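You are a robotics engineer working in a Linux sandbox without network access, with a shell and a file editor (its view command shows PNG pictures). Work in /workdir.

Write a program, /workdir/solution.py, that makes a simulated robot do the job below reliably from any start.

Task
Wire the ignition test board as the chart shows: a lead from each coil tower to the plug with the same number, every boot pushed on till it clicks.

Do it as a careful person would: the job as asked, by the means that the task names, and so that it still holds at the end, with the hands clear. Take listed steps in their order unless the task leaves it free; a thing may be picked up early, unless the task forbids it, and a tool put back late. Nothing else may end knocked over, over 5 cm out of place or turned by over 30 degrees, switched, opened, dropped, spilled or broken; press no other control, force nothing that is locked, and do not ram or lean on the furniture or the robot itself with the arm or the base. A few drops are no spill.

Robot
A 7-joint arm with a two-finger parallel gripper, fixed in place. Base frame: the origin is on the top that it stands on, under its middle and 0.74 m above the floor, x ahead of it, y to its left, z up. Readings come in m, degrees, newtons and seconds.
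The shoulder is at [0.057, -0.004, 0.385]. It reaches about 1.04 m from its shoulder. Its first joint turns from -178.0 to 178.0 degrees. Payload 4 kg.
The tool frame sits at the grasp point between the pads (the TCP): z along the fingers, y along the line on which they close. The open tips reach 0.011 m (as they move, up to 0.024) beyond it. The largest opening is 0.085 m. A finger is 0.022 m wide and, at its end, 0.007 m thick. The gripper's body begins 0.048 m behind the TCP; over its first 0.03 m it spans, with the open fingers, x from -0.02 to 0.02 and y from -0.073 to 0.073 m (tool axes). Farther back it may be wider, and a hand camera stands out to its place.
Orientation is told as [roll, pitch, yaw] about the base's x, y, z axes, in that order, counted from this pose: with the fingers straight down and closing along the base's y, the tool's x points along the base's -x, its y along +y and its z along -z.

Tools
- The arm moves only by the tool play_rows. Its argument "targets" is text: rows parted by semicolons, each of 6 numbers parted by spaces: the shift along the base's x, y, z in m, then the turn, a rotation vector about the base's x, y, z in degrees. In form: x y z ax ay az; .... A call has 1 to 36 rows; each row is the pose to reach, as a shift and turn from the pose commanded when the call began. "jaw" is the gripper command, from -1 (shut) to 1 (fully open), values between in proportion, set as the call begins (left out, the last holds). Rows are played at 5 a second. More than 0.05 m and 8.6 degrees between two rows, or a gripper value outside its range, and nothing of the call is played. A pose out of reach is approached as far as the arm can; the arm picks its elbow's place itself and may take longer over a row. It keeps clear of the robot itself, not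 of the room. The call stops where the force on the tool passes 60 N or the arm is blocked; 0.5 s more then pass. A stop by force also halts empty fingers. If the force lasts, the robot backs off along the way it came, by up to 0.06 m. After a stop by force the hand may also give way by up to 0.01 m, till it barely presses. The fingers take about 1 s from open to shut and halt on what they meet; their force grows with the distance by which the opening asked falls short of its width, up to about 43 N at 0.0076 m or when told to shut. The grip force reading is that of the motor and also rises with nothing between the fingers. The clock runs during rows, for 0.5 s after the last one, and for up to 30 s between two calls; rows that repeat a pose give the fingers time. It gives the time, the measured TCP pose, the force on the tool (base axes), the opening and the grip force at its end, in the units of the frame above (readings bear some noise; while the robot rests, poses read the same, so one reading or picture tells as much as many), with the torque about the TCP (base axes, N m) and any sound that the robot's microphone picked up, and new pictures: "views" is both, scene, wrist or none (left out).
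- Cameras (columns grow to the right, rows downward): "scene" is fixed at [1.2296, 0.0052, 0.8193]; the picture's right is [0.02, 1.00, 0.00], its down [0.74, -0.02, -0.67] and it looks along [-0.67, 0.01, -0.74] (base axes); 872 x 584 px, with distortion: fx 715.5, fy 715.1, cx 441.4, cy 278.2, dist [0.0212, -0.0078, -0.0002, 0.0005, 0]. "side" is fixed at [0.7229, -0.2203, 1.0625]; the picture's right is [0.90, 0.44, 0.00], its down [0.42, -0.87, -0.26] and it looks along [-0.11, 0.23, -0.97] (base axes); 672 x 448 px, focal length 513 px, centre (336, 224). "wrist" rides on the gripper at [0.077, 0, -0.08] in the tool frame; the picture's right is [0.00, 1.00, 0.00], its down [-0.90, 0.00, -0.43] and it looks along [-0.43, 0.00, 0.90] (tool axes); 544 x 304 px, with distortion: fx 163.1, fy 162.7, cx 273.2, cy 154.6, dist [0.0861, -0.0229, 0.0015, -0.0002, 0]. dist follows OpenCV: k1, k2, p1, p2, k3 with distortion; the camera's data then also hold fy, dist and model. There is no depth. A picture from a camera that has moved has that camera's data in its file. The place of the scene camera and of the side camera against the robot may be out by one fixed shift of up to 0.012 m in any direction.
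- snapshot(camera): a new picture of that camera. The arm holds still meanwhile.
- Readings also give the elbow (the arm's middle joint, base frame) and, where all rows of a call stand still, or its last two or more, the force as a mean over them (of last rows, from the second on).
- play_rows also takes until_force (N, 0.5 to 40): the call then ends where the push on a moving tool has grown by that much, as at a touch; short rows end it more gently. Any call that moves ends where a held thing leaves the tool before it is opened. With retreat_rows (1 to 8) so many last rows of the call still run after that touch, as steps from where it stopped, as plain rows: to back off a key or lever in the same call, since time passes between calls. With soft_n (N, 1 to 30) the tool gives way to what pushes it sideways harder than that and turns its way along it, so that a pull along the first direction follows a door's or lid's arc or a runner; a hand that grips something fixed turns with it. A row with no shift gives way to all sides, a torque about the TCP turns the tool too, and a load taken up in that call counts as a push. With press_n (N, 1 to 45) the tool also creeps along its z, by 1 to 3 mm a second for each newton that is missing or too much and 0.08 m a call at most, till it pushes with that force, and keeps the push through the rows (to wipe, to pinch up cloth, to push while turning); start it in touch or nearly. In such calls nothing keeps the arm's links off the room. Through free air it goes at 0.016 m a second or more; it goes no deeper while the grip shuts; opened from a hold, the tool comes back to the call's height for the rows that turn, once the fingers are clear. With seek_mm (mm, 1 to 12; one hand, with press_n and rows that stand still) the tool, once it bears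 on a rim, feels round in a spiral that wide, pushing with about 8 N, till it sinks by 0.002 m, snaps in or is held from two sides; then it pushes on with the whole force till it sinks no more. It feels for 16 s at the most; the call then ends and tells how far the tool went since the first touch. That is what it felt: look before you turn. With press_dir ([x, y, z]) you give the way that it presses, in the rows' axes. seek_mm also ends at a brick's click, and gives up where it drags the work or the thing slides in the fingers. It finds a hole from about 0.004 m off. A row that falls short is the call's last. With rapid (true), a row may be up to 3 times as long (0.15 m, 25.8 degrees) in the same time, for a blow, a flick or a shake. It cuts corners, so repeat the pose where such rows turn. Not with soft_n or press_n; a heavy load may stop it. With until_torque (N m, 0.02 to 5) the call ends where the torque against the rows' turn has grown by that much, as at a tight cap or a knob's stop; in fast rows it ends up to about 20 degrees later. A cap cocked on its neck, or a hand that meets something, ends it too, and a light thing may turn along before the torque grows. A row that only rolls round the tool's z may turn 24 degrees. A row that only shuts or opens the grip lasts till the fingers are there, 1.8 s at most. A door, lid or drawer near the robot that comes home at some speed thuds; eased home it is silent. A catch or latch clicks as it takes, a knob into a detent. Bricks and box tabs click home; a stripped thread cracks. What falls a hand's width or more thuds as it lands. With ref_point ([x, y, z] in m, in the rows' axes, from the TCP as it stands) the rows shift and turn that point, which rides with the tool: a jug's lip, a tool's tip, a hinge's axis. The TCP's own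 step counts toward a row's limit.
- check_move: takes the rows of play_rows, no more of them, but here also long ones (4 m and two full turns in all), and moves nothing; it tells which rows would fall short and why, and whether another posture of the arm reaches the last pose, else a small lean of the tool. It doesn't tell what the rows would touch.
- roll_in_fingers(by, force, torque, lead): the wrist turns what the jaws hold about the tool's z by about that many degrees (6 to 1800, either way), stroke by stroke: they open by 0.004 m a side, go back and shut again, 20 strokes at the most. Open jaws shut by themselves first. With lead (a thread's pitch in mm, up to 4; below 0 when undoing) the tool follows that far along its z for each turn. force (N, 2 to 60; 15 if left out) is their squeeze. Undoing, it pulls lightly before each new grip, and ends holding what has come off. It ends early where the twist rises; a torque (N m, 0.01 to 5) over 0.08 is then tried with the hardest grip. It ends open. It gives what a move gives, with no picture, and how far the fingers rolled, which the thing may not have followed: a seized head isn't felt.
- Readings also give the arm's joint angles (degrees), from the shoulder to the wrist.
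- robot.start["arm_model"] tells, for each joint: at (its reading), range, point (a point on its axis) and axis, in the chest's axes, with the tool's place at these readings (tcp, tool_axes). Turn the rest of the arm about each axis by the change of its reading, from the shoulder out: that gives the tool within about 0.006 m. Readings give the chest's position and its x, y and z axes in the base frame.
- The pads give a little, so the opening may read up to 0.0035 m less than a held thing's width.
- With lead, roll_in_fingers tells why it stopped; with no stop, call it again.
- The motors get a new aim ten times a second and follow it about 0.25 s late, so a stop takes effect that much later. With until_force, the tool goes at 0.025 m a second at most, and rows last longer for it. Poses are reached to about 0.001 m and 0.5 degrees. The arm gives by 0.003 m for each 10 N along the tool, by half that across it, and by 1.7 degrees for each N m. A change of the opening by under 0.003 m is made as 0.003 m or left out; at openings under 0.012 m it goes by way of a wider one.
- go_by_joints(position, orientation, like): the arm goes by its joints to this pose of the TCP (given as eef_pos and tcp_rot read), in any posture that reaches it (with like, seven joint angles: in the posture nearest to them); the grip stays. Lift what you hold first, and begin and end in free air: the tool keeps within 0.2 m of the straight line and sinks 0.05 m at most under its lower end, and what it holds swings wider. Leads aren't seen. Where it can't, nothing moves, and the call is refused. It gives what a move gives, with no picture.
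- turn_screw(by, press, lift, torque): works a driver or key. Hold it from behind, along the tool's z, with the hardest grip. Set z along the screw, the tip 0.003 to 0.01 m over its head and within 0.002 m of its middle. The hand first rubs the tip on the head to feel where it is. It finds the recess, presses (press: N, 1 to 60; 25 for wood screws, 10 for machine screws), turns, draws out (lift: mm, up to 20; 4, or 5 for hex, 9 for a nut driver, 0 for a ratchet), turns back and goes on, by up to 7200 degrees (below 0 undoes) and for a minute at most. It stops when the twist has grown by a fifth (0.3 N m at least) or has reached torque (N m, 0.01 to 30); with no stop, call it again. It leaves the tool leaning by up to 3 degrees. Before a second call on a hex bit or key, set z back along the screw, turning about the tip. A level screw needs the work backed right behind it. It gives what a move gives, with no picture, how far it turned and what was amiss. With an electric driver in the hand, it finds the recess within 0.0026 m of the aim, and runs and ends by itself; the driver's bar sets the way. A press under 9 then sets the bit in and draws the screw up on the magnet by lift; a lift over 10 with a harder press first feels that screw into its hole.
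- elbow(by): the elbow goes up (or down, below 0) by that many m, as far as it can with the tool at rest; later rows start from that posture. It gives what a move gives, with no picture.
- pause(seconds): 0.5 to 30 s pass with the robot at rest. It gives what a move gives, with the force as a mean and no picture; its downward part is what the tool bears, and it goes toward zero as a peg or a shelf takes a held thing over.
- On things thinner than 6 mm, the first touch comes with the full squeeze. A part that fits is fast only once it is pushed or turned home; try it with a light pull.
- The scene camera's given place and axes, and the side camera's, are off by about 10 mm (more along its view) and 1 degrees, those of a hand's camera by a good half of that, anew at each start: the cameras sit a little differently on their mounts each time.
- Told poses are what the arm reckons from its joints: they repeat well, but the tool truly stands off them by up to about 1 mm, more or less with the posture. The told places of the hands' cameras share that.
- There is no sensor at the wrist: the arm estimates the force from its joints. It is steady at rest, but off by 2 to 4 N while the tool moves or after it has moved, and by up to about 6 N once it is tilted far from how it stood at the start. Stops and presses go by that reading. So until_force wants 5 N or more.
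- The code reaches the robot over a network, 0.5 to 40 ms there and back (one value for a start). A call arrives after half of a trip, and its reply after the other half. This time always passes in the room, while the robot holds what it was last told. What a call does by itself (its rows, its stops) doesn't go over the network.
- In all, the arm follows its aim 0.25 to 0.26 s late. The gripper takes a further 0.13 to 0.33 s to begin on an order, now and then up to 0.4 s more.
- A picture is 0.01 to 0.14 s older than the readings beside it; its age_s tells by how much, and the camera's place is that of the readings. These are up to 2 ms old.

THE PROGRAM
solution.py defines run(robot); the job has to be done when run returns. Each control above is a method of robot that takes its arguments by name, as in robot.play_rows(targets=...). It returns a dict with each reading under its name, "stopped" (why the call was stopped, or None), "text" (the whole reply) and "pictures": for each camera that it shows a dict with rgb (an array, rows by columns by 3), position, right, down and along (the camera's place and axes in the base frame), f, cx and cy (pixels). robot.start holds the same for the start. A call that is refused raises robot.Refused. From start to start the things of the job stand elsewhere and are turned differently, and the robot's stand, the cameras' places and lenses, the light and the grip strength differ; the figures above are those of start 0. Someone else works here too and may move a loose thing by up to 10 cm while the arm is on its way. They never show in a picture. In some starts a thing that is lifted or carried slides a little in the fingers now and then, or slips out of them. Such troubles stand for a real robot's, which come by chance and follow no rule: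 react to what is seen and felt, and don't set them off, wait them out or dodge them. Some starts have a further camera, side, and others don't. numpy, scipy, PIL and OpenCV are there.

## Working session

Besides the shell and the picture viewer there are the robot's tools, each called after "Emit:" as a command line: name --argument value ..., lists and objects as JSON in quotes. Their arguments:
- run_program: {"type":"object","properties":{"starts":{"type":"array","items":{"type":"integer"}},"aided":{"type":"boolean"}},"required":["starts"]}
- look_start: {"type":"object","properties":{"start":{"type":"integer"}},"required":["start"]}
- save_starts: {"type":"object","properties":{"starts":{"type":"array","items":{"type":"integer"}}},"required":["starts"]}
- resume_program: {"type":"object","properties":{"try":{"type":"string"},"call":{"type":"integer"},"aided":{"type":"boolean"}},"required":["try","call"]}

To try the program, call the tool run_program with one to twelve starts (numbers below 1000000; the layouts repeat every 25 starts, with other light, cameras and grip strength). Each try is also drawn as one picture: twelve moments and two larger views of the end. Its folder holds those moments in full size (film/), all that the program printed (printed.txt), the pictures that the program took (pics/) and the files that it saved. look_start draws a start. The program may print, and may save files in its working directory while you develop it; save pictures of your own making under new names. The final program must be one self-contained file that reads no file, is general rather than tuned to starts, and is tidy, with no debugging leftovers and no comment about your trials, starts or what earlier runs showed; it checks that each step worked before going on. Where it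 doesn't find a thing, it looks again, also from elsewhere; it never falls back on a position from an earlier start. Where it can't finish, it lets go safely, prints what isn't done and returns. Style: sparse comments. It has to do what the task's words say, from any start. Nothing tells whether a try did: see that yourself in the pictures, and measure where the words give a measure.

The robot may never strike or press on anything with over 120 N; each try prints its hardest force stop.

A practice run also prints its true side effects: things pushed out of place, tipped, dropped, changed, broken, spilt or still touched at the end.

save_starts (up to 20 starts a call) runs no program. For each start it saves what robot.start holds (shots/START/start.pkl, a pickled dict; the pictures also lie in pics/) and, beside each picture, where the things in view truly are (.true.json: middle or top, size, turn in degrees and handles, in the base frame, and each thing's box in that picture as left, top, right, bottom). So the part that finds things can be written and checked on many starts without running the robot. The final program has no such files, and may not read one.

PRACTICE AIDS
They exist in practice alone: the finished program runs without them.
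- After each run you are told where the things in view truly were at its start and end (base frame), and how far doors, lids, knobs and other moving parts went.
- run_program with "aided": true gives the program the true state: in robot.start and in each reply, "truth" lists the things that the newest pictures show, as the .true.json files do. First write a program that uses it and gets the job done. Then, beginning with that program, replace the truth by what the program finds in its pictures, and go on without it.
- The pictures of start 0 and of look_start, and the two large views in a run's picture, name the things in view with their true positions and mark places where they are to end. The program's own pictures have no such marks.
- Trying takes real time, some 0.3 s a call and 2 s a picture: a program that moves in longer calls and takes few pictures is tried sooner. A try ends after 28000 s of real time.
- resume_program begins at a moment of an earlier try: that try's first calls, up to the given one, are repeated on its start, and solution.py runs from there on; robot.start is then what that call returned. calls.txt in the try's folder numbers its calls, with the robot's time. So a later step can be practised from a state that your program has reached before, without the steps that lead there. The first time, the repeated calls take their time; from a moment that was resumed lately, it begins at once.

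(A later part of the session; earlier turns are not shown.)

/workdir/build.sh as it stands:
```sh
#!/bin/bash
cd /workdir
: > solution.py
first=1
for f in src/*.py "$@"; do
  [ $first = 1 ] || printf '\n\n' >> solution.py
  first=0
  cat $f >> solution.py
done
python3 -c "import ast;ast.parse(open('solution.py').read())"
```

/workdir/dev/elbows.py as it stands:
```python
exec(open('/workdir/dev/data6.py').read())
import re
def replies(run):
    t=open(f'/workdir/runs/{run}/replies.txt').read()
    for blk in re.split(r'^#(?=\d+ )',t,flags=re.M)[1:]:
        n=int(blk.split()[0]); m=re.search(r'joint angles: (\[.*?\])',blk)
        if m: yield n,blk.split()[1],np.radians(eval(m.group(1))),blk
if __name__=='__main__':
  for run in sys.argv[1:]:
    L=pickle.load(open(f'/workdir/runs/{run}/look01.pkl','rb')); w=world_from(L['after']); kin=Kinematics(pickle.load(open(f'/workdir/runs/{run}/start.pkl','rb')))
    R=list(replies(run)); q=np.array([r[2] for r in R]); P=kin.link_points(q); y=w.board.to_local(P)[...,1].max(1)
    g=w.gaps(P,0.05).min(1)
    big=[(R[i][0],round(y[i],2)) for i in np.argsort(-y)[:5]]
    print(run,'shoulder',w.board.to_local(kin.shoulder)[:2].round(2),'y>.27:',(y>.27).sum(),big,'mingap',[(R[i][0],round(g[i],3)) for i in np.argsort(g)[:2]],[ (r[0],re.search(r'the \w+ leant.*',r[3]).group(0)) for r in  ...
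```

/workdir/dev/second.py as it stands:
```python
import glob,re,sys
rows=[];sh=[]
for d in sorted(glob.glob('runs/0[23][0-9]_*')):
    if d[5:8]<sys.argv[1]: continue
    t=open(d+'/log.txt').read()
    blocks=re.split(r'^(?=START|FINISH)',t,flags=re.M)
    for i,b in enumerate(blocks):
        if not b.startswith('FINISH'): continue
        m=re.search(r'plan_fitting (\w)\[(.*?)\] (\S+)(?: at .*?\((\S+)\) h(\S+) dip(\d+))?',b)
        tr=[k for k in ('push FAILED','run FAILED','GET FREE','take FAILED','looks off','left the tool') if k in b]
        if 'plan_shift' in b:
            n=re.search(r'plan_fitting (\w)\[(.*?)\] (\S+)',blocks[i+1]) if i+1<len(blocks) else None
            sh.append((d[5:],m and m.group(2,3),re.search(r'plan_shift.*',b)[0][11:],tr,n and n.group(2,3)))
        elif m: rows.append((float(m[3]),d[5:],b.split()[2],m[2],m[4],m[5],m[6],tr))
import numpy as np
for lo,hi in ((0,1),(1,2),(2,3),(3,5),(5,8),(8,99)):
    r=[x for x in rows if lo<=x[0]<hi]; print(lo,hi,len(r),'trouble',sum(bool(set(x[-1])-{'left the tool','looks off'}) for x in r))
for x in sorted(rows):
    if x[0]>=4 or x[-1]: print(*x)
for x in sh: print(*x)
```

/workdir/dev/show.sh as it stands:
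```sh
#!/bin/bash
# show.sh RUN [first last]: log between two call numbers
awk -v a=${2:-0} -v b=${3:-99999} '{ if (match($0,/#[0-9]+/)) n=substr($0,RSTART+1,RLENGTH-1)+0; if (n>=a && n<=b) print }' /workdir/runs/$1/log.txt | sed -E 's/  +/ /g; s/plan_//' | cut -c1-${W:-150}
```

Emit:
run_program --starts '[152,177,133,158,135,137,141,151,156,157,128,144]'

```text
start 152: the program ran to its end; ended at 2046 s after 900 calls; force stops 0; side effects: none; picture: runs/034_start152/film.png
truly, at the start (base frame, m): ignition lead middle [0.884, -0.269, 0.005]; long plug boot middle [0.795, -0.39, 0.009], turned 132.0 degrees; short coil boot middle [0.765, -0.337, 0.011], turned 132.0 degrees; ignition lead middle [0.746, -0.153, 0.005]; long plug boot middle [0.707, -0.296, 0.009], turned 157.0 degrees; short coil boot middle [0.657, -0.26, 0.011], turned 157.0 degrees; ignition lead middle [0.421, 0.092, 0.005]; long plug boot middle [0.327, -0.026, 0.009], turned 130.0 degrees; short coil boot middle [0.299, 0.028, 0.011], turned 130.0 degrees; ignition lead middle [0.23, 0.069, 0.005]; long plug boot middle [0.21, -0.08, 0.009], turned 161.0 degrees; short coil boot middle [0.158, -0.048, 0.011], turned 161.0 degrees
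truly, at the end (base frame, m): ignition lead middle [0.507, -0.11, 0.166]; long plug boot middle [0.514, -0.073, 0.084], turned -25.0 degrees; short coil boot middle [0.456, -0.223, 0.084], turned -5.0 degrees; ignition lead middle [0.454, -0.078, 0.224]; long plug boot middle [0.465, -0.024, 0.084], turned -78.0 degrees; short coil boot middle [0.454, -0.14, 0.085], turned -52.0 degrees; ignition lead middle [0.508, -0.141, 0.138]; long plug boot middle [0.613, -0.172, 0.084], turned -46.0 degrees; short coil boot middle [0.413, -0.181, 0.084], turned -85.0 degrees; ignition lead middle [0.52, -0.109, 0.124]; long plug boot middle [0.563, -0.122, 0.084], turned -32.0 degrees; short coil boot middle [0.496, -0.182, 0.084], turned -5.0 degrees
All four leads are on and have clicked.

start 177: the program ran to its end; ended at 1765 s after 785 calls; force stops 0; side effects: none; picture: runs/034_start177/film.png
truly, at the start (base frame, m): ignition lead middle [0.884, -0.268, 0.005]; long plug boot middle [0.795, -0.39, 0.009], turned 132.0 degrees; short coil boot middle [0.765, -0.337, 0.011], turned 132.0 degrees; ignition lead middle [0.746, -0.153, 0.005]; long plug boot middle [0.707, -0.296, 0.009], turned 157.0 degrees; short coil boot middle [0.657, -0.26, 0.011], turned 157.0 degrees; ignition lead middle [0.421, 0.092, 0.005]; long plug boot middle [0.327, -0.026, 0.009], turned 130.0 degrees; short coil boot middle [0.299, 0.028, 0.011], turned 130.0 degrees; ignition lead middle [0.23, 0.069, 0.005]; long plug boot middle [0.21, -0.08, 0.009], turned 161.0 degrees; short coil boot middle [0.158, -0.048, 0.011], turned 161.0 degrees; wiring chart middle [0.379, -0.447, 0.133], turned 141.0 degrees
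truly, at the end (base frame, m): ignition lead middle [0.481, -0.158, 0.215]; long plug boot middle [0.514, -0.073, 0.084], turned 18.0 degrees; short coil boot middle [0.456, -0.223, 0.085], turned 12.0 degrees; ignition lead middle [0.438, -0.088, 0.219]; long plug boot middle [0.465, -0.023, 0.084], turned -17.0 degrees; short coil boot middle [0.454, -0.14, 0.084], turned -24.0 degrees; ignition lead middle [0.516, -0.16, 0.206]; long plug boot middle [0.613, -0.172, 0.084], turned -67.0 degrees; short coil boot middle [0.414, -0.18, 0.084], turned -102.0 degrees; ignition lead middle [0.51, -0.148, 0.211]; long plug boot middle [0.563, -0.122, 0.084], turned 64.0 degrees; short coil boot middle [0.496, -0.182, 0.085], turned 3.0 degrees; wiring chart middle [0.379, -0.447, 0.133], turned 141.0 degrees
All four leads are on and have clicked.

start 133: the program ran to its end; ended at 1374 s after 616 calls; force stops 0; side effects: none; picture: runs/034_start133/film.png
truly, at the start (base frame, m): ignition lead middle [0.739, -0.354, 0.005]; long plug boot middle [0.661, -0.483, 0.009], turned 137.0 degrees; short coil boot middle [0.626, -0.432, 0.011], turned 137.0 degrees; ignition lead middle [0.679, -0.229, 0.005]; long plug boot middle [0.618, -0.367, 0.009], turned 145.0 degrees; short coil boot middle [0.577, -0.322, 0.011], turned 145.0 degrees; ignition lead middle [0.321, 0.107, 0.005]; long plug boot middle [0.219, -0.004, 0.009], turned 126.0 degrees; short coil boot middle [0.195, 0.052, 0.011], turned 126.0 degrees; ignition lead middle [0.272, 0.216, 0.005]; long plug boot middle [0.175, 0.1, 0.009], turned 128.0 degrees; short coil boot middle [0.148, 0.156, 0.011], turned 129.0 degrees; wiring chart middle [0.315, -0.356, 0.133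], turned 151.0 degrees
truly, at the end (base frame, m): ignition lead middle [0.486, -0.126, 0.207]; long plug boot middle [0.479, -0.038, 0.084], turned -20.0 degrees; short coil boot middle [0.421, -0.187, 0.084], turned 8.0 degrees; ignition lead middle [0.414, -0.062, 0.218]; long plug boot middle [0.428, 0.012, 0.084], turned 28.0 degrees; short coil boot middle [0.419, -0.105, 0.084], turned -7.0 degrees; ignition lead middle [0.466, -0.13, 0.208]; long plug boot middle [0.577, -0.137, 0.084], turned -55.0 degrees; short coil boot middle [0.378, -0.145, 0.084], turned -87.0 degrees; ignition lead middle [0.485, -0.129, 0.211]; long plug boot middle [0.528, -0.087, 0.084], turned 88.0 degrees; short coil boot middle [0.461, -0.147, 0.084], turned 1.0 degrees
All four leads are on and have clicked.

start 158: the program ran to its end; ended at 1454 s after 645 calls; force stops 0; side effects: none; picture: runs/034_start158/film.png
truly, at the start (base frame, m): ignition lead middle [0.739, -0.354, 0.005]; long plug boot middle [0.661, -0.483, 0.009], turned 137.0 degrees; short coil boot middle [0.626, -0.432, 0.011], turned 137.0 degrees; ignition lead middle [0.679, -0.229, 0.005]; long plug boot middle [0.618, -0.367, 0.009], turned 145.0 degrees; short coil boot middle [0.577, -0.322, 0.011], turned 145.0 degrees; ignition lead middle [0.321, 0.107, 0.005]; long plug boot middle [0.219, -0.004, 0.009], turned 126.0 degrees; short coil boot middle [0.195, 0.052, 0.011], turned 126.0 degrees; ignition lead middle [0.272, 0.216, 0.005]; long plug boot middle [0.175, 0.1, 0.009], turned 128.0 degrees; short coil boot middle [0.148, 0.156, 0.011], turned 129.0 degrees
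truly, at the end (base frame, m): ignition lead middle [0.441, -0.117, 0.22]; long plug boot middle [0.479, -0.038, 0.084], turned -54.0 degrees; short coil boot middle [0.421, -0.187, 0.084], turned 7.0 degrees; ignition lead middle [0.445, -0.068, 0.206]; long plug boot middle [0.429, 0.012, 0.084], turned 31.0 degrees; short coil boot middle [0.419, -0.105, 0.084], turned -24.0 degrees; ignition lead middle [0.475, -0.14, 0.213]; long plug boot middle [0.577, -0.137, 0.084], turned -58.0 degrees; short coil boot middle [0.378, -0.145, 0.084], turned -97.0 degrees; ignition lead middle [0.472, -0.126, 0.213]; long plug boot middle [0.528, -0.087, 0.084], turned 11.0 degrees; short coil boot middle [0.461, -0.147, 0.084], turned 2.0 degrees; wiring chart middle [0.315, -0.356, 0.133], turned 151.0 degrees
All four leads are on and have clicked.

start 135: the program ran to its end; ended at 1586 s after 734 calls; force stops 0; side effects: none; picture: runs/034_start135/film.png
truly, at the start (base frame, m): ignition lead middle [0.718, -0.448, 0.005]; long plug boot middle [0.692, -0.595, 0.009], turned 161.0 degrees; short coil boot middle [0.639, -0.563, 0.011], turned 161.0 degrees; ignition lead middle [0.756, -0.239, 0.005]; long plug boot middle [0.693, -0.371, 0.009], turned 150.0 degrees; short coil boot middle [0.648, -0.329, 0.011], turned 150.0 degrees; ignition lead middle [0.455, 0.086, 0.005]; long plug boot middle [0.344, -0.016, 0.009], turned 121.0 degrees; short coil boot middle [0.325, 0.042, 0.011], turned 121.0 degrees; ignition lead middle [0.394, 0.252, 0.004]; long plug boot middle [0.303, 0.131, 0.009], turned 132.0 degrees; short coil boot middle [0.274, 0.185, 0.011], turned 132.0 degrees; wiring chart middle [0.404, -0.423, 0.133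], turned 137.0 degrees
truly, at the end (base frame, m): ignition lead middle [0.486, -0.109, 0.223]; long plug boot middle [0.5, -0.059, 0.084], turned -97.0 degrees; short coil boot middle [0.489, -0.175, 0.084], turned -43.0 degrees; ignition lead middle [0.504, -0.194, 0.215]; long plug boot middle [0.55, -0.109, 0.084], turned -54.0 degrees; short coil boot middle [0.491, -0.258, 0.084], turned -4.0 degrees; ignition lead middle [0.534, -0.201, 0.207]; long plug boot middle [0.648, -0.207, 0.084], turned -31.0 degrees; short coil boot middle [0.449, -0.216, 0.084], turned -61.0 degrees; ignition lead middle [0.567, -0.184, 0.224]; long plug boot middle [0.599, -0.158, 0.084], turned 177.0 degrees; short coil boot middle [0.532, -0.218, 0.084], turned -167.0 degrees; wiring chart middle [0.404, -0.423, 0.133], turned 137.0 degrees
All four leads are on and have clicked.

start 137: the program ran to its end; ended at 1313 s after 541 calls; force stops 0; side effects: none; picture: runs/034_start137/film.png
truly, at the start (base frame, m): ignition lead middle [0.779, -0.401, 0.01]; long plug boot middle [0.78, -0.538, 0.013], turned 13.0 degrees; short coil boot middle [0.752, -0.534, 0.011], turned -19.0 degrees; ignition lead middle [0.749, -0.375, 0.009]; long plug boot middle [0.616, -0.443, 0.01], turned 105.0 degrees; short coil boot middle [0.611, -0.385, 0.012], turned 107.0 degrees; ignition lead middle [0.392, 0.047, 0.005]; long plug boot middle [0.339, -0.095, 0.009], turned 148.0 degrees; short coil boot middle [0.295, -0.052, 0.011], turned 148.0 degrees; ignition lead middle [0.297, 0.189, 0.005]; long plug boot middle [0.239, 0.05, 0.009], turned 146.0 degrees; short coil boot middle [0.197, 0.095, 0.011], turned 146.0 degrees
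truly, at the end (base frame, m): ignition lead middle [0.511, -0.196, 0.217]; long plug boot middle [0.55, -0.109, 0.084], turned -7.0 degrees; short coil boot middle [0.492, -0.258, 0.084], turned -3.0 degrees; ignition lead middle [0.474, -0.128, 0.216]; long plug boot middle [0.5, -0.059, 0.084], turned 35.0 degrees; short coil boot middle [0.489, -0.175, 0.084], turned -25.0 degrees; ignition lead middle [0.548, -0.219, 0.211]; long plug boot middle [0.648, -0.207, 0.084], turned -66.0 degrees; short coil boot middle [0.449, -0.216, 0.084], turned -61.0 degrees; ignition lead middle [0.543, -0.186, 0.216]; long plug boot middle [0.599, -0.158, 0.084], turned -18.0 degrees; short coil boot middle [0.532, -0.217, 0.084], turned -25.0 degrees
All four leads are on and have clicked.

start 141: the program ran to its end; ended at 1701 s after 750 calls; force stops 0; side effects: none; picture: runs/034_start141/film.png
truly, at the start (base frame, m): ignition lead middle [0.822, -0.432, 0.005]; long plug boot middle [0.752, -0.565, 0.009], turned 141.0 degrees; short coil boot middle [0.714, -0.517, 0.011], turned 141.0 degrees; ignition lead middle [0.7, -0.304, 0.005]; long plug boot middle [0.644, -0.431, 0.009], turned 159.0 degrees; short coil boot middle [0.592, -0.397, 0.011], turned 159.0 degrees; ignition lead middle [0.512, 0.086, 0.005]; long plug boot middle [0.389, -0.003, 0.009], turned 114.0 degrees; short coil boot middle [0.377, 0.058, 0.011], turned 114.0 degrees; ignition lead middle [0.227, 0.12, 0.005]; long plug boot middle [0.221, -0.031, 0.009], turned 166.0 degrees; short coil boot middle [0.166, -0.003, 0.011], turned 166.0 degrees
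truly, at the end (base frame, m): ignition lead middle [0.546, -0.199, 0.212]; long plug boot middle [0.549, -0.108, 0.084], turned -54.0 degrees; short coil boot middle [0.491, -0.258, 0.084], turned -10.0 degrees; ignition lead middle [0.452, -0.103, 0.209]; long plug boot middle [0.5, -0.059, 0.084], turned -39.0 degrees; short coil boot middle [0.489, -0.176, 0.084], turned -24.0 degrees; ignition lead middle [0.531, -0.199, 0.2]; long plug boot middle [0.648, -0.207, 0.084], turned 3.0 degrees; short coil boot middle [0.449, -0.216, 0.084], turned -73.0 degrees; ignition lead middle [0.546, -0.175, 0.213]; long plug boot middle [0.599, -0.158, 0.084], turned -103.0 degrees; short coil boot middle [0.532, -0.218, 0.084], turned 18.0 degrees; wiring chart middle [0.36, -0.459, 0.133], turned 145.0 degrees
All four leads are on and have clicked.

start 151: the program ran to its end; ended at 1532 s after 660 calls; force stops 0; side effects: none; picture: runs/034_start151/film.png
truly, at the start (base frame, m): ignition lead middle [0.808, -0.329, 0.005]; long plug boot middle [0.742, -0.464, 0.009], turned 143.0 degrees; short coil boot middle [0.707, -0.421, 0.011], turned 144.0 degrees; ignition lead middle [0.781, -0.294, 0.01]; long plug boot middle [0.635, -0.341, 0.01], turned 99.0 degrees; short coil boot middle [0.644, -0.265, 0.011], turned 89.0 degrees; ignition lead middle [0.336, 0.088, 0.007]; long plug boot middle [0.235, -0.027, 0.009], turned 129.0 degrees; short coil boot middle [0.22, 0.024, 0.012], turned 133.0 degrees; ignition lead middle [0.284, 0.143, 0.007]; long plug boot middle [0.156, 0.06, 0.009], turned 112.0 degrees; short coil boot middle [0.15, 0.121, 0.011], turned 112.0 degrees
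truly, at the end (base frame, m): ignition lead middle [0.472, -0.114, 0.207]; long plug boot middle [0.479, -0.038, 0.084], turned 25.0 degrees; short coil boot middle [0.421, -0.187, 0.084], turned 13.0 degrees; ignition lead middle [0.41, -0.054, 0.223]; long plug boot middle [0.429, 0.012, 0.084], turned -80.0 degrees; short coil boot middle [0.419, -0.105, 0.084], turned -40.0 degrees; ignition lead middle [0.466, -0.133, 0.2]; long plug boot middle [0.577, -0.137, 0.084], turned 35.0 degrees; short coil boot middle [0.378, -0.145, 0.084], turned -101.0 degrees; ignition lead middle [0.463, -0.115, 0.215]; long plug boot middle [0.528, -0.087, 0.084], turned -50.0 degrees; short coil boot middle [0.461, -0.147, 0.084], turned -22.0 degrees
All four leads are on and have clicked.

start 156: the program ran to its end; ended at 1454 s after 643 calls; force stops 0; side effects: none; picture: runs/034_start156/film.png
truly, at the start (base frame, m): ignition lead middle [0.699, -0.418, 0.005]; long plug boot middle [0.614, -0.543, 0.009], turned 134.0 degrees; short coil boot middle [0.582, -0.491, 0.011], turned 134.0 degrees; ignition lead middle [0.8, -0.265, 0.005]; long plug boot middle [0.707, -0.384, 0.01], turned 130.0 degrees; short coil boot middle [0.679, -0.33, 0.011], turned 131.0 degrees; ignition lead middle [0.466, 0.092, 0.005]; long plug boot middle [0.391, -0.039, 0.009], turned 139.0 degrees; short coil boot middle [0.355, 0.01, 0.011], turned 139.0 degrees; ignition lead middle [0.282, 0.118, 0.005]; long plug boot middle [0.195, -0.005, 0.009], turned 133.0 degrees; short coil boot middle [0.164, 0.047, 0.011], turned 133.0 degrees; wiring chart middle [0.329, -0.314, 0.133], turned 132.0 degrees
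truly, at the end (base frame, m): ignition lead middle [0.521, -0.195, 0.216]; long plug boot middle [0.549, -0.108, 0.084], turned -7.0 degrees; short coil boot middle [0.491, -0.258, 0.084], turned -5.0 degrees; ignition lead middle [0.482, -0.127, 0.22]; long plug boot middle [0.5, -0.059, 0.084], turned 7.0 degrees; short coil boot middle [0.489, -0.176, 0.084], turned -37.0 degrees; ignition lead middle [0.54, -0.21, 0.21]; long plug boot middle [0.648, -0.207, 0.084], turned -34.0 degrees; short coil boot middle [0.449, -0.216, 0.084], turned -74.0 degrees; ignition lead middle [0.531, -0.196, 0.211]; long plug boot middle [0.599, -0.158, 0.084], turned 18.0 degrees; short coil boot middle [0.532, -0.218, 0.084], turned -36.0 degrees; wiring chart middle [0.329, -0.314, 0.133], turned 132.0 degrees
All four leads are on and have clicked.

start 157: the program ran to its end; ended at 1563 s after 667 calls; force stops 0; side effects: none; picture: runs/034_start157/film.png
truly, at the start (base frame, m): ignition lead middle [0.742, -0.45, 0.005]; long plug boot middle [0.679, -0.587, 0.009], turned 144.0 degrees; short coil boot middle [0.639, -0.541, 0.011], turned 144.0 degrees; ignition lead middle [0.7, -0.319, 0.005]; long plug boot middle [0.612, -0.441, 0.009], turned 133.0 degrees; short coil boot middle [0.581, -0.388, 0.011], turned 133.0 degrees; ignition lead middle [0.393, 0.03, 0.005]; long plug boot middle [0.323, -0.107, 0.009], turned 142.0 degrees; short coil boot middle [0.288, -0.055, 0.011], turned 142.0 degrees; ignition lead middle [0.39, 0.174, 0.005]; long plug boot middle [0.275, 0.082, 0.009], turned 116.0 degrees; short coil boot middle [0.262, 0.124, 0.011], turned 123.0 degrees
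truly, at the end (base frame, m): ignition lead middle [0.502, -0.188, 0.213]; long plug boot middle [0.549, -0.108, 0.084], turned 28.0 degrees; short coil boot middle [0.491, -0.258, 0.085], turned 6.0 degrees; ignition lead middle [0.469, -0.143, 0.212]; long plug boot middle [0.5, -0.059, 0.084], turned 41.0 degrees; short coil boot middle [0.489, -0.175, 0.084], turned -24.0 degrees; ignition lead middle [0.54, -0.206, 0.206]; long plug boot middle [0.648, -0.207, 0.084], turned -20.0 degrees; short coil boot middle [0.449, -0.216, 0.084], turned -73.0 degrees; ignition lead middle [0.539, -0.188, 0.219]; long plug boot middle [0.599, -0.158, 0.084], turned -67.0 degrees; short coil boot middle [0.532, -0.218, 0.084], turned -39.0 degrees; wiring chart middle [0.258, -0.342, 0.133], turned 128.0 degrees
All four leads are on and have clicked.

start 128: the program ran to its end; ended at 1541 s after 705 calls; force stops 0; side effects: none; picture: runs/034_start128/film.png
truly, at the start (base frame, m): ignition lead middle [0.29, -0.216, 0.007]; long plug boot middle [0.155, -0.152, 0.009], turned 54.0 degrees; short coil boot middle [0.191, -0.122, 0.011], turned 58.0 degrees; ignition lead middle [0.371, -0.181, 0.007]; long plug boot middle [0.265, -0.075, 0.009], turned 35.0 degrees; short coil boot middle [0.321, -0.052, 0.011], turned 33.0 degrees; ignition lead middle [0.723, 0.142, 0.005]; long plug boot middle [0.597, 0.224, 0.009], turned 45.0 degrees; short coil boot middle [0.648, 0.257, 0.011], turned 45.0 degrees; ignition lead middle [0.776, 0.351, 0.005]; long plug boot middle [0.671, 0.46, 0.009], turned 33.0 degrees; short coil boot middle [0.729, 0.481, 0.011], turned 33.0 degrees
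truly, at the end (base frame, m): ignition lead middle [0.516, 0.124, 0.213]; long plug boot middle [0.577, 0.137, 0.084], turned 37.0 degrees; short coil boot middle [0.461, 0.147, 0.084], turned 27.0 degrees; ignition lead middle [0.448, 0.106, 0.22]; long plug boot middle [0.528, 0.087, 0.084], turned -173.0 degrees; short coil boot middle [0.378, 0.145, 0.084], turned 137.0 degrees; ignition lead middle [0.429, 0.088, 0.216]; long plug boot middle [0.429, -0.012, 0.084], turned -9.0 degrees; short coil boot middle [0.421, 0.187, 0.084], turned 1.0 degrees; ignition lead middle [0.445, 0.062, 0.22]; long plug boot middle [0.479, 0.038, 0.084], turned 65.0 degrees; short coil boot middle [0.419, 0.105, 0.084], turned 55.0 degrees
All four leads are on and have clicked.

start 144: the program ran to its end; ended at 1493 s after 666 calls; force stops 0; side effects: none; picture: runs/034_start144/film.png
truly, at the start (base frame, m): ignition lead middle [0.384, -0.329, 0.004]; long plug boot middle [0.28, -0.219, 0.009], turned 32.0 degrees; short coil boot middle [0.338, -0.199, 0.011], turned 32.0 degrees; ignition lead middle [0.395, -0.07, 0.005]; long plug boot middle [0.259, -0.02, 0.009], turned 67.0 degrees; short coil boot middle [0.295, 0.03, 0.011], turned 67.0 degrees; ignition lead middle [0.714, 0.212, 0.005]; long plug boot middle [0.602, 0.32, 0.009], turned 13.0 degrees; short coil boot middle [0.664, 0.32, 0.011], turned 12.0 degrees; ignition lead middle [0.873, 0.322, 0.005]; long plug boot middle [0.734, 0.379, 0.009], turned 56.0 degrees; short coil boot middle [0.778, 0.421, 0.011], turned 56.0 degrees
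truly, at the end (base frame, m): ignition lead middle [0.514, 0.066, 0.161]; long plug boot middle [0.599, 0.087, 0.084], turned -43.0 degrees; short coil boot middle [0.449, 0.145, 0.084], turned -12.0 degrees; ignition lead middle [0.582, 0.101, 0.2]; long plug boot middle [0.648, 0.137, 0.084], turned 10.0 degrees; short coil boot middle [0.532, 0.147, 0.084], turned 13.0 degrees; ignition lead middle [0.527, 0.015, 0.16]; long plug boot middle [0.55, 0.039, 0.084], turned -124.0 degrees; short coil boot middle [0.489, 0.104, 0.085], turned 40.0 degrees; ignition lead middle [0.474, 0.084, 0.204]; long plug boot middle [0.499, -0.012, 0.084], turned -86.0 degrees; short coil boot middle [0.491, 0.188, 0.084], turned -29.0 degrees
All four leads are on and have clicked.
```

```bash
cd /workdir; for r in runs/034_*; do awk -v r=$(basename $r) '/fitting|fetch|drag|shift/{last=$1" "$2} /^FINISH|^START/{st=$1} (/! #/ && !/snap/ && !/uf25/) || /FAILED|looks off|Traceback/ {print r, st, last, $0}' $r/log.txt; done | cut -c5-170 | sed 's/F changed by as much as was asked; the c[a-z]*/Fchg/; s/  */ /g; s/plan_//' | head -70; python3 dev/second.py 034
```

```text
start141 FINISH fitting b[12 take FAILED #664 t1495 w0.0343
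start144 FINISH fitting b[-21 ! #219 play uf14 row 5: the held thing left the tool; the command [-20 4 12] [ 0 2 -2] 0.0
start144 FINISH fitting b[-4 ! #460 play uf7 row 3: Fchg [-6 -20 29] [-3 3 -3] 0.0299
start144 FINISH fitting b[-4 run FAILED #461 t1027 [-7 -22 22]->[-6 -20 30] w0.0304
start144 FINISH fitting b[-4 ! #464 play uf7 row 4: Fchg [-4 -13 18] [-1 1 -2] 0.0304
start151 START fetch g[-24 ! #287 play thud [3 -15 46] [ 0 1 -1] 0.0058
start151 START fetch g[-24 ! #288 play thud [26 1 42] [ 0 0 -1] 0.0058
start152 FINISH fitting b[6 ! #293 play uf7 row 23: Fchg [4 -19 14] [-4 2 2] 0.0296
start152 FINISH fitting b[6 ! #296 play uf7 row 5: Fchg [-2 -13 16] [-3 2 -5] 0.0296
start152 FINISH fitting b[6 looks off grey[3 3 8] 0.42 #339 t744
start152 START fitting g[23 ! #461 play seek row 3: it sank and bears again, or is held from [3 -1 11] [2 0 2] 0.0213
start156 FINISH fitting b[21 ! #391 play seek row 3: it sank and bears again, or is held from [11 -13 11] [ 0 -1 2] 0.018
start156 START fitting g[38 ! #564 play uf7 8: joint 6 at its end (1 is at the shoulder); [-7 5 11] [2 1 1] 0.0328
start158 FINISH shift g[3 ! #382 play uf14 row 1: Fchg [3 -10 6] [ 1 -3 6] 0.012
start158 FINISH fitting b[5 ! #600 play uf12 row 4: Fchg [7 11 6] [ 0 -5 2] 0.0344
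start177 FINISH shift g[-3 ! #267 play uf8 row 8: Fchg [19 4 31] [ 4 -4 -5] 0.0059
start177 FINISH shift g[-3 run FAILED #270 t602 [5 8 22]->[16 -8 7] w0.0059
start177 START fitting g[23 ! #660 play uf7 row 5: Fchg [1 7 28] [ 0 0 -3] 0.0333
start177 START fitting g[23 run FAILED #661 t1456 [-8 6 15]->[5 18 35] w0.0333
start177 START fitting g[23 ! #664 play uf7 row 13: Fchg [10 7 26] [-1 -3 -2] 0.0333
start177 START fitting g[23 ! #665 play uf7 row 4: Fchg [8 12 26] [ 4 0 -3] 0.0333
start177 START fitting g[23 run FAILED #666 t1477 [10 7 26]->[7 17 25] w0.0333
start177 START fitting g[23 ! #668 play uf7 row 2: Fchg [11 6 27] [ 1 -2 -2] 0.0329
start177 START fitting g[23 ! #669 play uf8 row 4: Fchg [2 12 28] [ 1 1 -5] 0.0333
start177 START fitting g[23 run FAILED #670 t1487 [11 6 27]->[-1 15 28] w0.0329
start177 START fitting g[23 ! #673 play uf8 row 4: Fchg [6 7 30] [ 1 -3 -4] 0.0329
start177 START fitting g[23 run FAILED #674 t1496 [5 2 28]->[7 15 33] w0.0333
start177 START fitting g[23 ! #677 play uf9 row 3: Fchg [2 14 29] [-1 -2 2] 0.0333
start177 START fitting g[23 run FAILED #678 t1507 [8 9 27]->[-1 17 31] w0.0337
start177 START fitting g[23 looks off grey[3 3 8] 0.37 #731 t1620
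0 1 27 trouble 0
1 2 7 trouble 0
2 3 8 trouble 2
3 5 4 trouble 0
5 8 3 trouble 1
8 99 1 trouble 0
0.5 034_start144 3 -21 5 3 0.3 -122 45 ['left the tool']
2.8 034_start141 3 12 13 3 0.7 -81 45 ['take FAILED']
2.8 034_start144 2 -4 6 4 2.3 -110 52 ['run FAILED', 'GET FREE']
4.0 034_start158 3 5 13 4 3.4 -81 52 []
4.7 034_start177 2 4 6 8 2.5 -32 25 []
5.1 034_start152 2 6 13 4 3.7 -45 25 ['GET FREE', 'looks off']
6.9 034_start152 3 9 16 3 5.5 -69 35 []
7.3 034_start151 3 16 -1 2 4.2 -105 52 []
8.3 034_start141 3 7 9 4 4.3 -81 45 []
034_start133 ('-4 -16 4', '7.4') g[-3 -3 8] 6.5 at [-5 -15 10] mid[9 -26 16] to[21 -9 7] way76 [] None
034_start135 ('14 15 3', 'inf') g[-3 3 8] 1.2 at [12 8 15] mid[13 7 27] to[13 7 11] way-13 [] ('9 8 4', '2.6')
034_start141 ('6 8 4', '11.7') g[-3 3 8] 1.7 at [6 9 16] mid[-1 11 22] to[12 13 12] way0 [] ('12 13 3', '2.8')
034_start151 ('4 9 4', '15.1') g[-3 3 8] 3.2 at [5 8 16] mid[11 12 33] to[19 -7 13] way-74 [] ('16 -1 2', '7.3')
034_start152 ('8 9 4', '9.6') g[-3 3 8] 4.3 at [8 8 10] mid[24 0 20] to[19 -8 7] way179 [] ('16 -4 2', '11.8')
034_start152 ('16 -4 2', '11.8') g[-3 3 8] 2.0 at [12 5 8] mid[14 11 26] to[11 9 10] way-53 [] ('9 16 3', '6.9')
034_start157 ('3 10 4', '22.7') g[-3 3 8] 6.2 at [3 12 20] mid[17 10 26] to[18 -7 15] way-108 [] ('16 -1 3', '1.6')
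034_start158 ('4 -9 5', '9.0') g[3 -3 8] inf [] ('3 -9 5', '1.8')
034_start177 ('4 10 4', '11.3') g[-3 -3 8] 2.2 at [5 8 15] mid[17 7 31] to[16 -8 7] way-111 ['run FAILED'] ('4 6 8', '4.7')
```

```bash
cd /workdir && W=150 dev/show.sh 034_start151 | grep -v "way cost" | sed -n 18,48p; for r in runs/02[6-9]_* runs/03*; do grep -H "play thud" $r/log.txt; done | sed 's/runs.//; s/.log.txt//' | cut -c1-110; grep -n "def covered" -A10 src/5_world.py >/dev/null; ls dev | tr '\n' ' '
```

```text
 L8 #210 t457 n4: b[12 9 3]12S
 fitting b[12 9 3] 2.3 at [13 7 5] (1.9) h-33 dip35 mid[12 -8 27]
 L9 #242 t537 n6: 
START 4 #242 t537 sb0 mv0
 L10 #258 t564 n6: b[-45 0 1]12P b[-29 -2 1]11P g[-40 -1 1]8P g[-24 -8 1]8P
 L11 #273 t595 n5: b[-45 0 1]11P b[-29 -2 1]9P g[-40 -1 1]8P g[-24 -8 1]7P
 fetch g[-24 -8 1] 6.5 at [-43 -16 3] mid[5 -15 46] to[48 -16 4] way-42
 ! #287 play thud [3 -15 46] [ 0 1 -1] 0.0058
 ! #288 play thud [26 1 42] [ 0 0 -1] 0.0058
 L12 #311 t674 n6: b[30 -23 1]11P g[26 -7 1]8P b[-45 0 1]11 g[-40 -1 1]8
START 4 #311 t674 sb0 mv1
 L13 #319 t687 n4: g[26 -7 1]8P b[-45 0 1]11 b[30 -23 1]11P g[-40 -1 1]8
 fitting g[26 -7 1] 4.7 at [27 -8 3] (3.8) h-69 dip35 s24 spot[17 11 0] fl0.0
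 L14 #370 t821 n6: b[16 7 3]8S g[6 -9 4]8 b[-45 0 1]11 g[-40 -1 1]8
FINISH black 4 #370 t821 sb0 mv0
 L15 #385 t847 n4: b[16 7 3]11S b[-45 0 1]11 g[-40 -1 1]8 g[6 -9 4]8
 fitting b[16 7 3] 1.9 at [17 6 4] (1.0) h-33 dip45 mid[25 -3 17]
 L16 #416 t923 n6: g[6 -9 4]8 b[-7 -19 2]7 b[-45 0 1]11 g[-40 -1 1]8
START 3 #416 t923 sb0 mv0
 L17 #429 t950 n5: b[-45 0 1]11 g[-40 -1 1]8 g[6 -9 4]8P b[-7 -19 2]7P
 fetch g[6 -9 4] 5.5 at [15 -31 3] mid[24 -7 45] to[45 -16 4] way-34
 L18 #475 t1042 n6: b[24 -1 1]11P g[24 -9 1]8P b[-45 0 1]11 g[-40 -1 1]8
START 3 #475 t1042 sb0 mv1
 L19 #487 t1064 n4: b[24 -1 1]10P g[24 -9 1]7P b[-45 0 1]11 g[-40 -1 1]8
 fitting g[24 -9 1] 3.5 at [25 -10 3] (2.0) h146 dip45 s41 spot[20 9 0] fl0.0
 L20 #542 t1205 n6: b[4 9 3]10S b[-45 0 1]11 g[-40 -1 1]8
FINISH black 3 #542 t1205 sb0 mv0
 L21 #563 t1246 n4: b[4 9 4]11S b[-45 0 1]11 g[-40 -1 1]8
 fitting b[4 9 4] 15.1 at [3 9 5] (9.8) h-105 dip52 mid[-7 -2 32]
 shift g[-3 3 8] 3.2 at [5 8 16] mid[11 12 33] to[19 -7 13] way-74
 L22 #594 t1344 n6: b[16 -1 2]10S b[-45 0 1]11 g[-40 -1 1]8
base0.py cal6_0.pkl cal6_1.pkl cal6_12.pkl cal6_5.pkl calls.sh charterr.py chartgap.py cloud.py cross.py data6.py dry.py e1.py e10.py e2.py e3.py e4.py e5.py e6.py e7.py e8.py e9.py elbows.py fitgeo.py flop.py fuzz.py grips.py heights.py hooks.py kin0.py landing.py last.py lays.py load.py lost.py mont.py old_world.py order.py prof.py relook.py replan.py replan_cmp.py retreats.py rolls.py rough.pkl second.py seeks.py shift2.py shifts.py show.sh spy.py spy2.py track.py way.pkl way.py withdraw.py x0.py 
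```

```bash
cd /workdir && for r in runs/02[3-9]_* runs/03*; do n=${r##*start}; l=$((n%25)); if [ $l = 1 ] || [ $l = 12 ]; then echo "== $(basename $r) layout $l"; awk '/plan_fetch|plan_drag/ && /[gb]\[-[0-9]/ && !done {print; f=1; done=1; next} f && /! #/{print} f && /^ L/{print; f=0}' $r/log.txt | cut -c1-130; fi; done; cat dev/cross.py
```

```text
== 029_start1112 layout 12
  plan_fetch g[-20 3 1] 5.7 at [-31 -15 3] mid[-7 7 47] to[42 -13 4] way-40
   ! #284 play   thud [2 11 47] [ 0 -2 -1] 0.006
 L12 #305 t544 n6: b[21 2 1]11P g[5 12 1]8P b[8 3 4]7 g[41 9 1]7P b[8 4 6]7P b[-43 2 1]10P g[-41 4 1]9P g[-40 4 2]7
== 029_start201 layout 1
  plan_fetch g[-24 -8 1] 6.3 at [-37 -24 3] mid[-16 4 48] to[48 -13 4] way-27
 L12 #322 t591 n6: g[28 -4 2]9P b[27 -1 1]9P g[30 -21 1]8 g[45 -6 1]7 b[-45 -1 1]11P g[-40 -1 1]8P
== 030_start201 layout 1
  plan_fetch g[-24 -8 1] 5.5 at [-39 -24 2] mid[-13 3 46] to[45 -16 4] way-41
 L15 #394 t791 n6: b[31 4 1]10P b[31 6 1]9P g[29 2 1]9P g[25 -11 2]8P b[30 3 1]7 g[-40 -1 1]8P b[-45 -1 1]7P
== 031_start26 layout 1
  plan_fetch g[-24 -8 1] 6.8 at [-43 -16 3] mid[-5 -20 38] to[48 -16 4] way-42
 L12 #303 t666 n6: b[28 -19 1]11P g[27 -5 1]8P b[-45 -1 1]11P g[-40 -1 1]9P
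== 031_start37 layout 12
  plan_fetch g[-41 4 1] 4.4 at [-26 -13 3] mid[6 -13 54] to[18 -19 4] way-113
 L14 #326 t676 n6: b[18 4 1]10P g[26 4 1]8P b[-25 7 1]11P g[-20 3 1]8P
== 032_start51 layout 1
  plan_fetch g[-24 -8 1] 10.2 at [-37 -23 3] mid[-10 -16 49] to[51 -16 4] way-2
 L12 #347 t732 n6: b[26 -13 1]10P b[25 -11 1]10 g[31 -7 1]8P b[-45 0 1]9P g[-40 -1 1]8P
== 032_start62 layout 12
  plan_fetch g[-20 3 1] 4.7 at [-30 -16 3] mid[15 -14 46] to[18 -13 4] way-153
 L15 #370 t747 n6: b[41 -3 1]9P b[41 0 1]9P g[28 7 1]8P g[40 -13 1]8P b[-43 2 1]10P g[-41 4 1]8P
== 032_start87 layout 12
  plan_fetch g[-21 3 1] 4.7 at [-31 -16 3] mid[6 -16 46] to[18 -16 4] way-141
 L12 #324 t684 n6: b[38 1 1]11P g[22 6 1]8P g[-41 4 1]8P b[-43 2 1]7P
== 033_start112 layout 12
  plan_fetch g[-41 4 1] 4.2 at [-30 -16 3] mid[-7 5 47] to[18 -19 4] way-107
 L12 #321 t665 n6: b[22 7 1]11P b[14 7 2]10P g[17 2 2]9P g[37 -7 1]8P g[11 -13 5]7 b[-25 7 1]11P g[-20 3 1]8P
== 033_start126 layout 1
  plan_fetch g[-24 -7 1] inf
 L12 #306 t659 n6: b[-45 0 1]12 g[-40 -1 1]8 b[-28 13 1]7
== 034_start137 layout 12
  plan_fetch g[-20 3 1] 5.6 at [-31 -16 3] mid[23 -21 37] to[18 -16 4] way-146
 L12 #334 t740 n6: b[39 -2 1]9 b[37 0 1]9P g[38 -8 1]7P b[-43 2 1]10 g[-41 4 1]7
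== 034_start151 layout 1
  plan_fetch g[-24 -8 1] 6.5 at [-43 -16 3] mid[5 -15 46] to[48 -16 4] way-42
   ! #287 play   thud [3 -15 46] [ 0  1 -1] 0.0058
   ! #288 play   thud [26 1 42] [ 0  0 -1] 0.0058
 L12 #311 t674 n6: b[30 -23 1]11P g[26 -7 1]8P b[-45 0 1]11 g[-40 -1 1]8
exec(open('/workdir/dev/elbows.py').read().split("if __name__")[0])
seen={}
for d in sorted([d for p in ('015','017','028','029') for d in glob.glob(f'/workdir/runs/{p}_*')]):
    run=d.split('/')[-1]; lay=int(run.split('start')[1])%25
    log=open(d+'/log.txt').read().splitlines(); res={}
    looks=[int(m[1]) for i,l in enumerate(log) if (m:=re.match(r' L(\d+) ',l)) and i+1<len(log) and log[i+1].startswith('  plan_fetch')]
    for n in [1]+looks[:3]:
        try: L=pickle.load(open(f'{d}/look{n:02d}.pkl','rb')); w=world_from(L['after']); w.pair_up()
        except Exception as e: continue
        for far in (False,True):
            gs=[b for b in w.loose if b.kind=='grey' and b in w.partner and w.is_far(b)==far]
            if len(gs)==2 and far not in res and (far or n==1):
                a,b=[np.vstack([g.mouth,g.middle,w.lines[g],w.partner[g].middle,w.partner[g].mouth]) for g in gs]
                dist=norm((a[:,None]-b)[...,:2]); res[far]='%d(%.1f/%.1f)'%((dist.min(1)<0.008).sum(),*map(w.covered,gs))
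    seen.setdefault(lay,[]).append(res.get(False,'-').replace('(0.0/0.0)','')+' | '+res.get(True,'-').replace('(0.0/0.0)',''))
for k in sorted(seen): print(k,'    '.join(seen[k]))
```

```bash
cd /workdir && ls && cat build.sh && wc -l src/* && ls runs | tail -20
```

```text
bak
build.sh
dev
pics
runs
shots
solution.py
src
start0
view
#!/bin/bash
cd /workdir
: > solution.py
first=1
for f in src/*.py "$@"; do
  [ $first = 1 ] || printf '\n\n' >> solution.py
  first=0
  cat $f >> solution.py
done
python3 -c "import ast;ast.parse(open('solution.py').read())"
   157 src/1_geom.py
   242 src/2_arm.py
   174 src/3_board.py
   255 src/4_leads.py
   322 src/5_world.py
   440 src/6_plan.py
   381 src/7_job.py
  1971 total
033_start114
033_start115
033_start116
033_start119
033_start126
033_start127
033_start131
033_start132
034_start128
034_start133
034_start135
034_start137
034_start141
034_start144
034_start151
034_start152
034_start156
034_start157
034_start158
034_start177
```

```bash
cd /workdir && diff -rq src bak/src_034; ./build.sh && wc solution.py && grep -n -i -E "truth|pickle|open\(|hooks|debug|/workdir|import " solution.py; grep -n "#" solution.py | head -80
```

```text
  1983  12643 101977 solution.py
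2:import copy
3:import itertools
4:from collections import namedtuple
6:import cv2
7:import numpy as np
8:from scipy import ndimage
9:from scipy.optimize import least_squares, minimize
10:from scipy.spatial import cKDTree
11:from scipy.spatial.transform import Rotation
16:# Board frame: origin on the bench under the coil's middle, x along the rail, y toward the chart.
1167:# The black boot of a lead that hangs from its upright grey boot is this far aside and below.
1543:        # A lead that is held off its middle hangs askew.
1618:        # After letting go: the force limits for the next few trips, and the way by which the hand came in.
1798:            # The hand gives way under the push, so it starts a little steeper.
1806:            # A boot that has turned in the fingers is on its socket, but not where it was reckoned to be.
```

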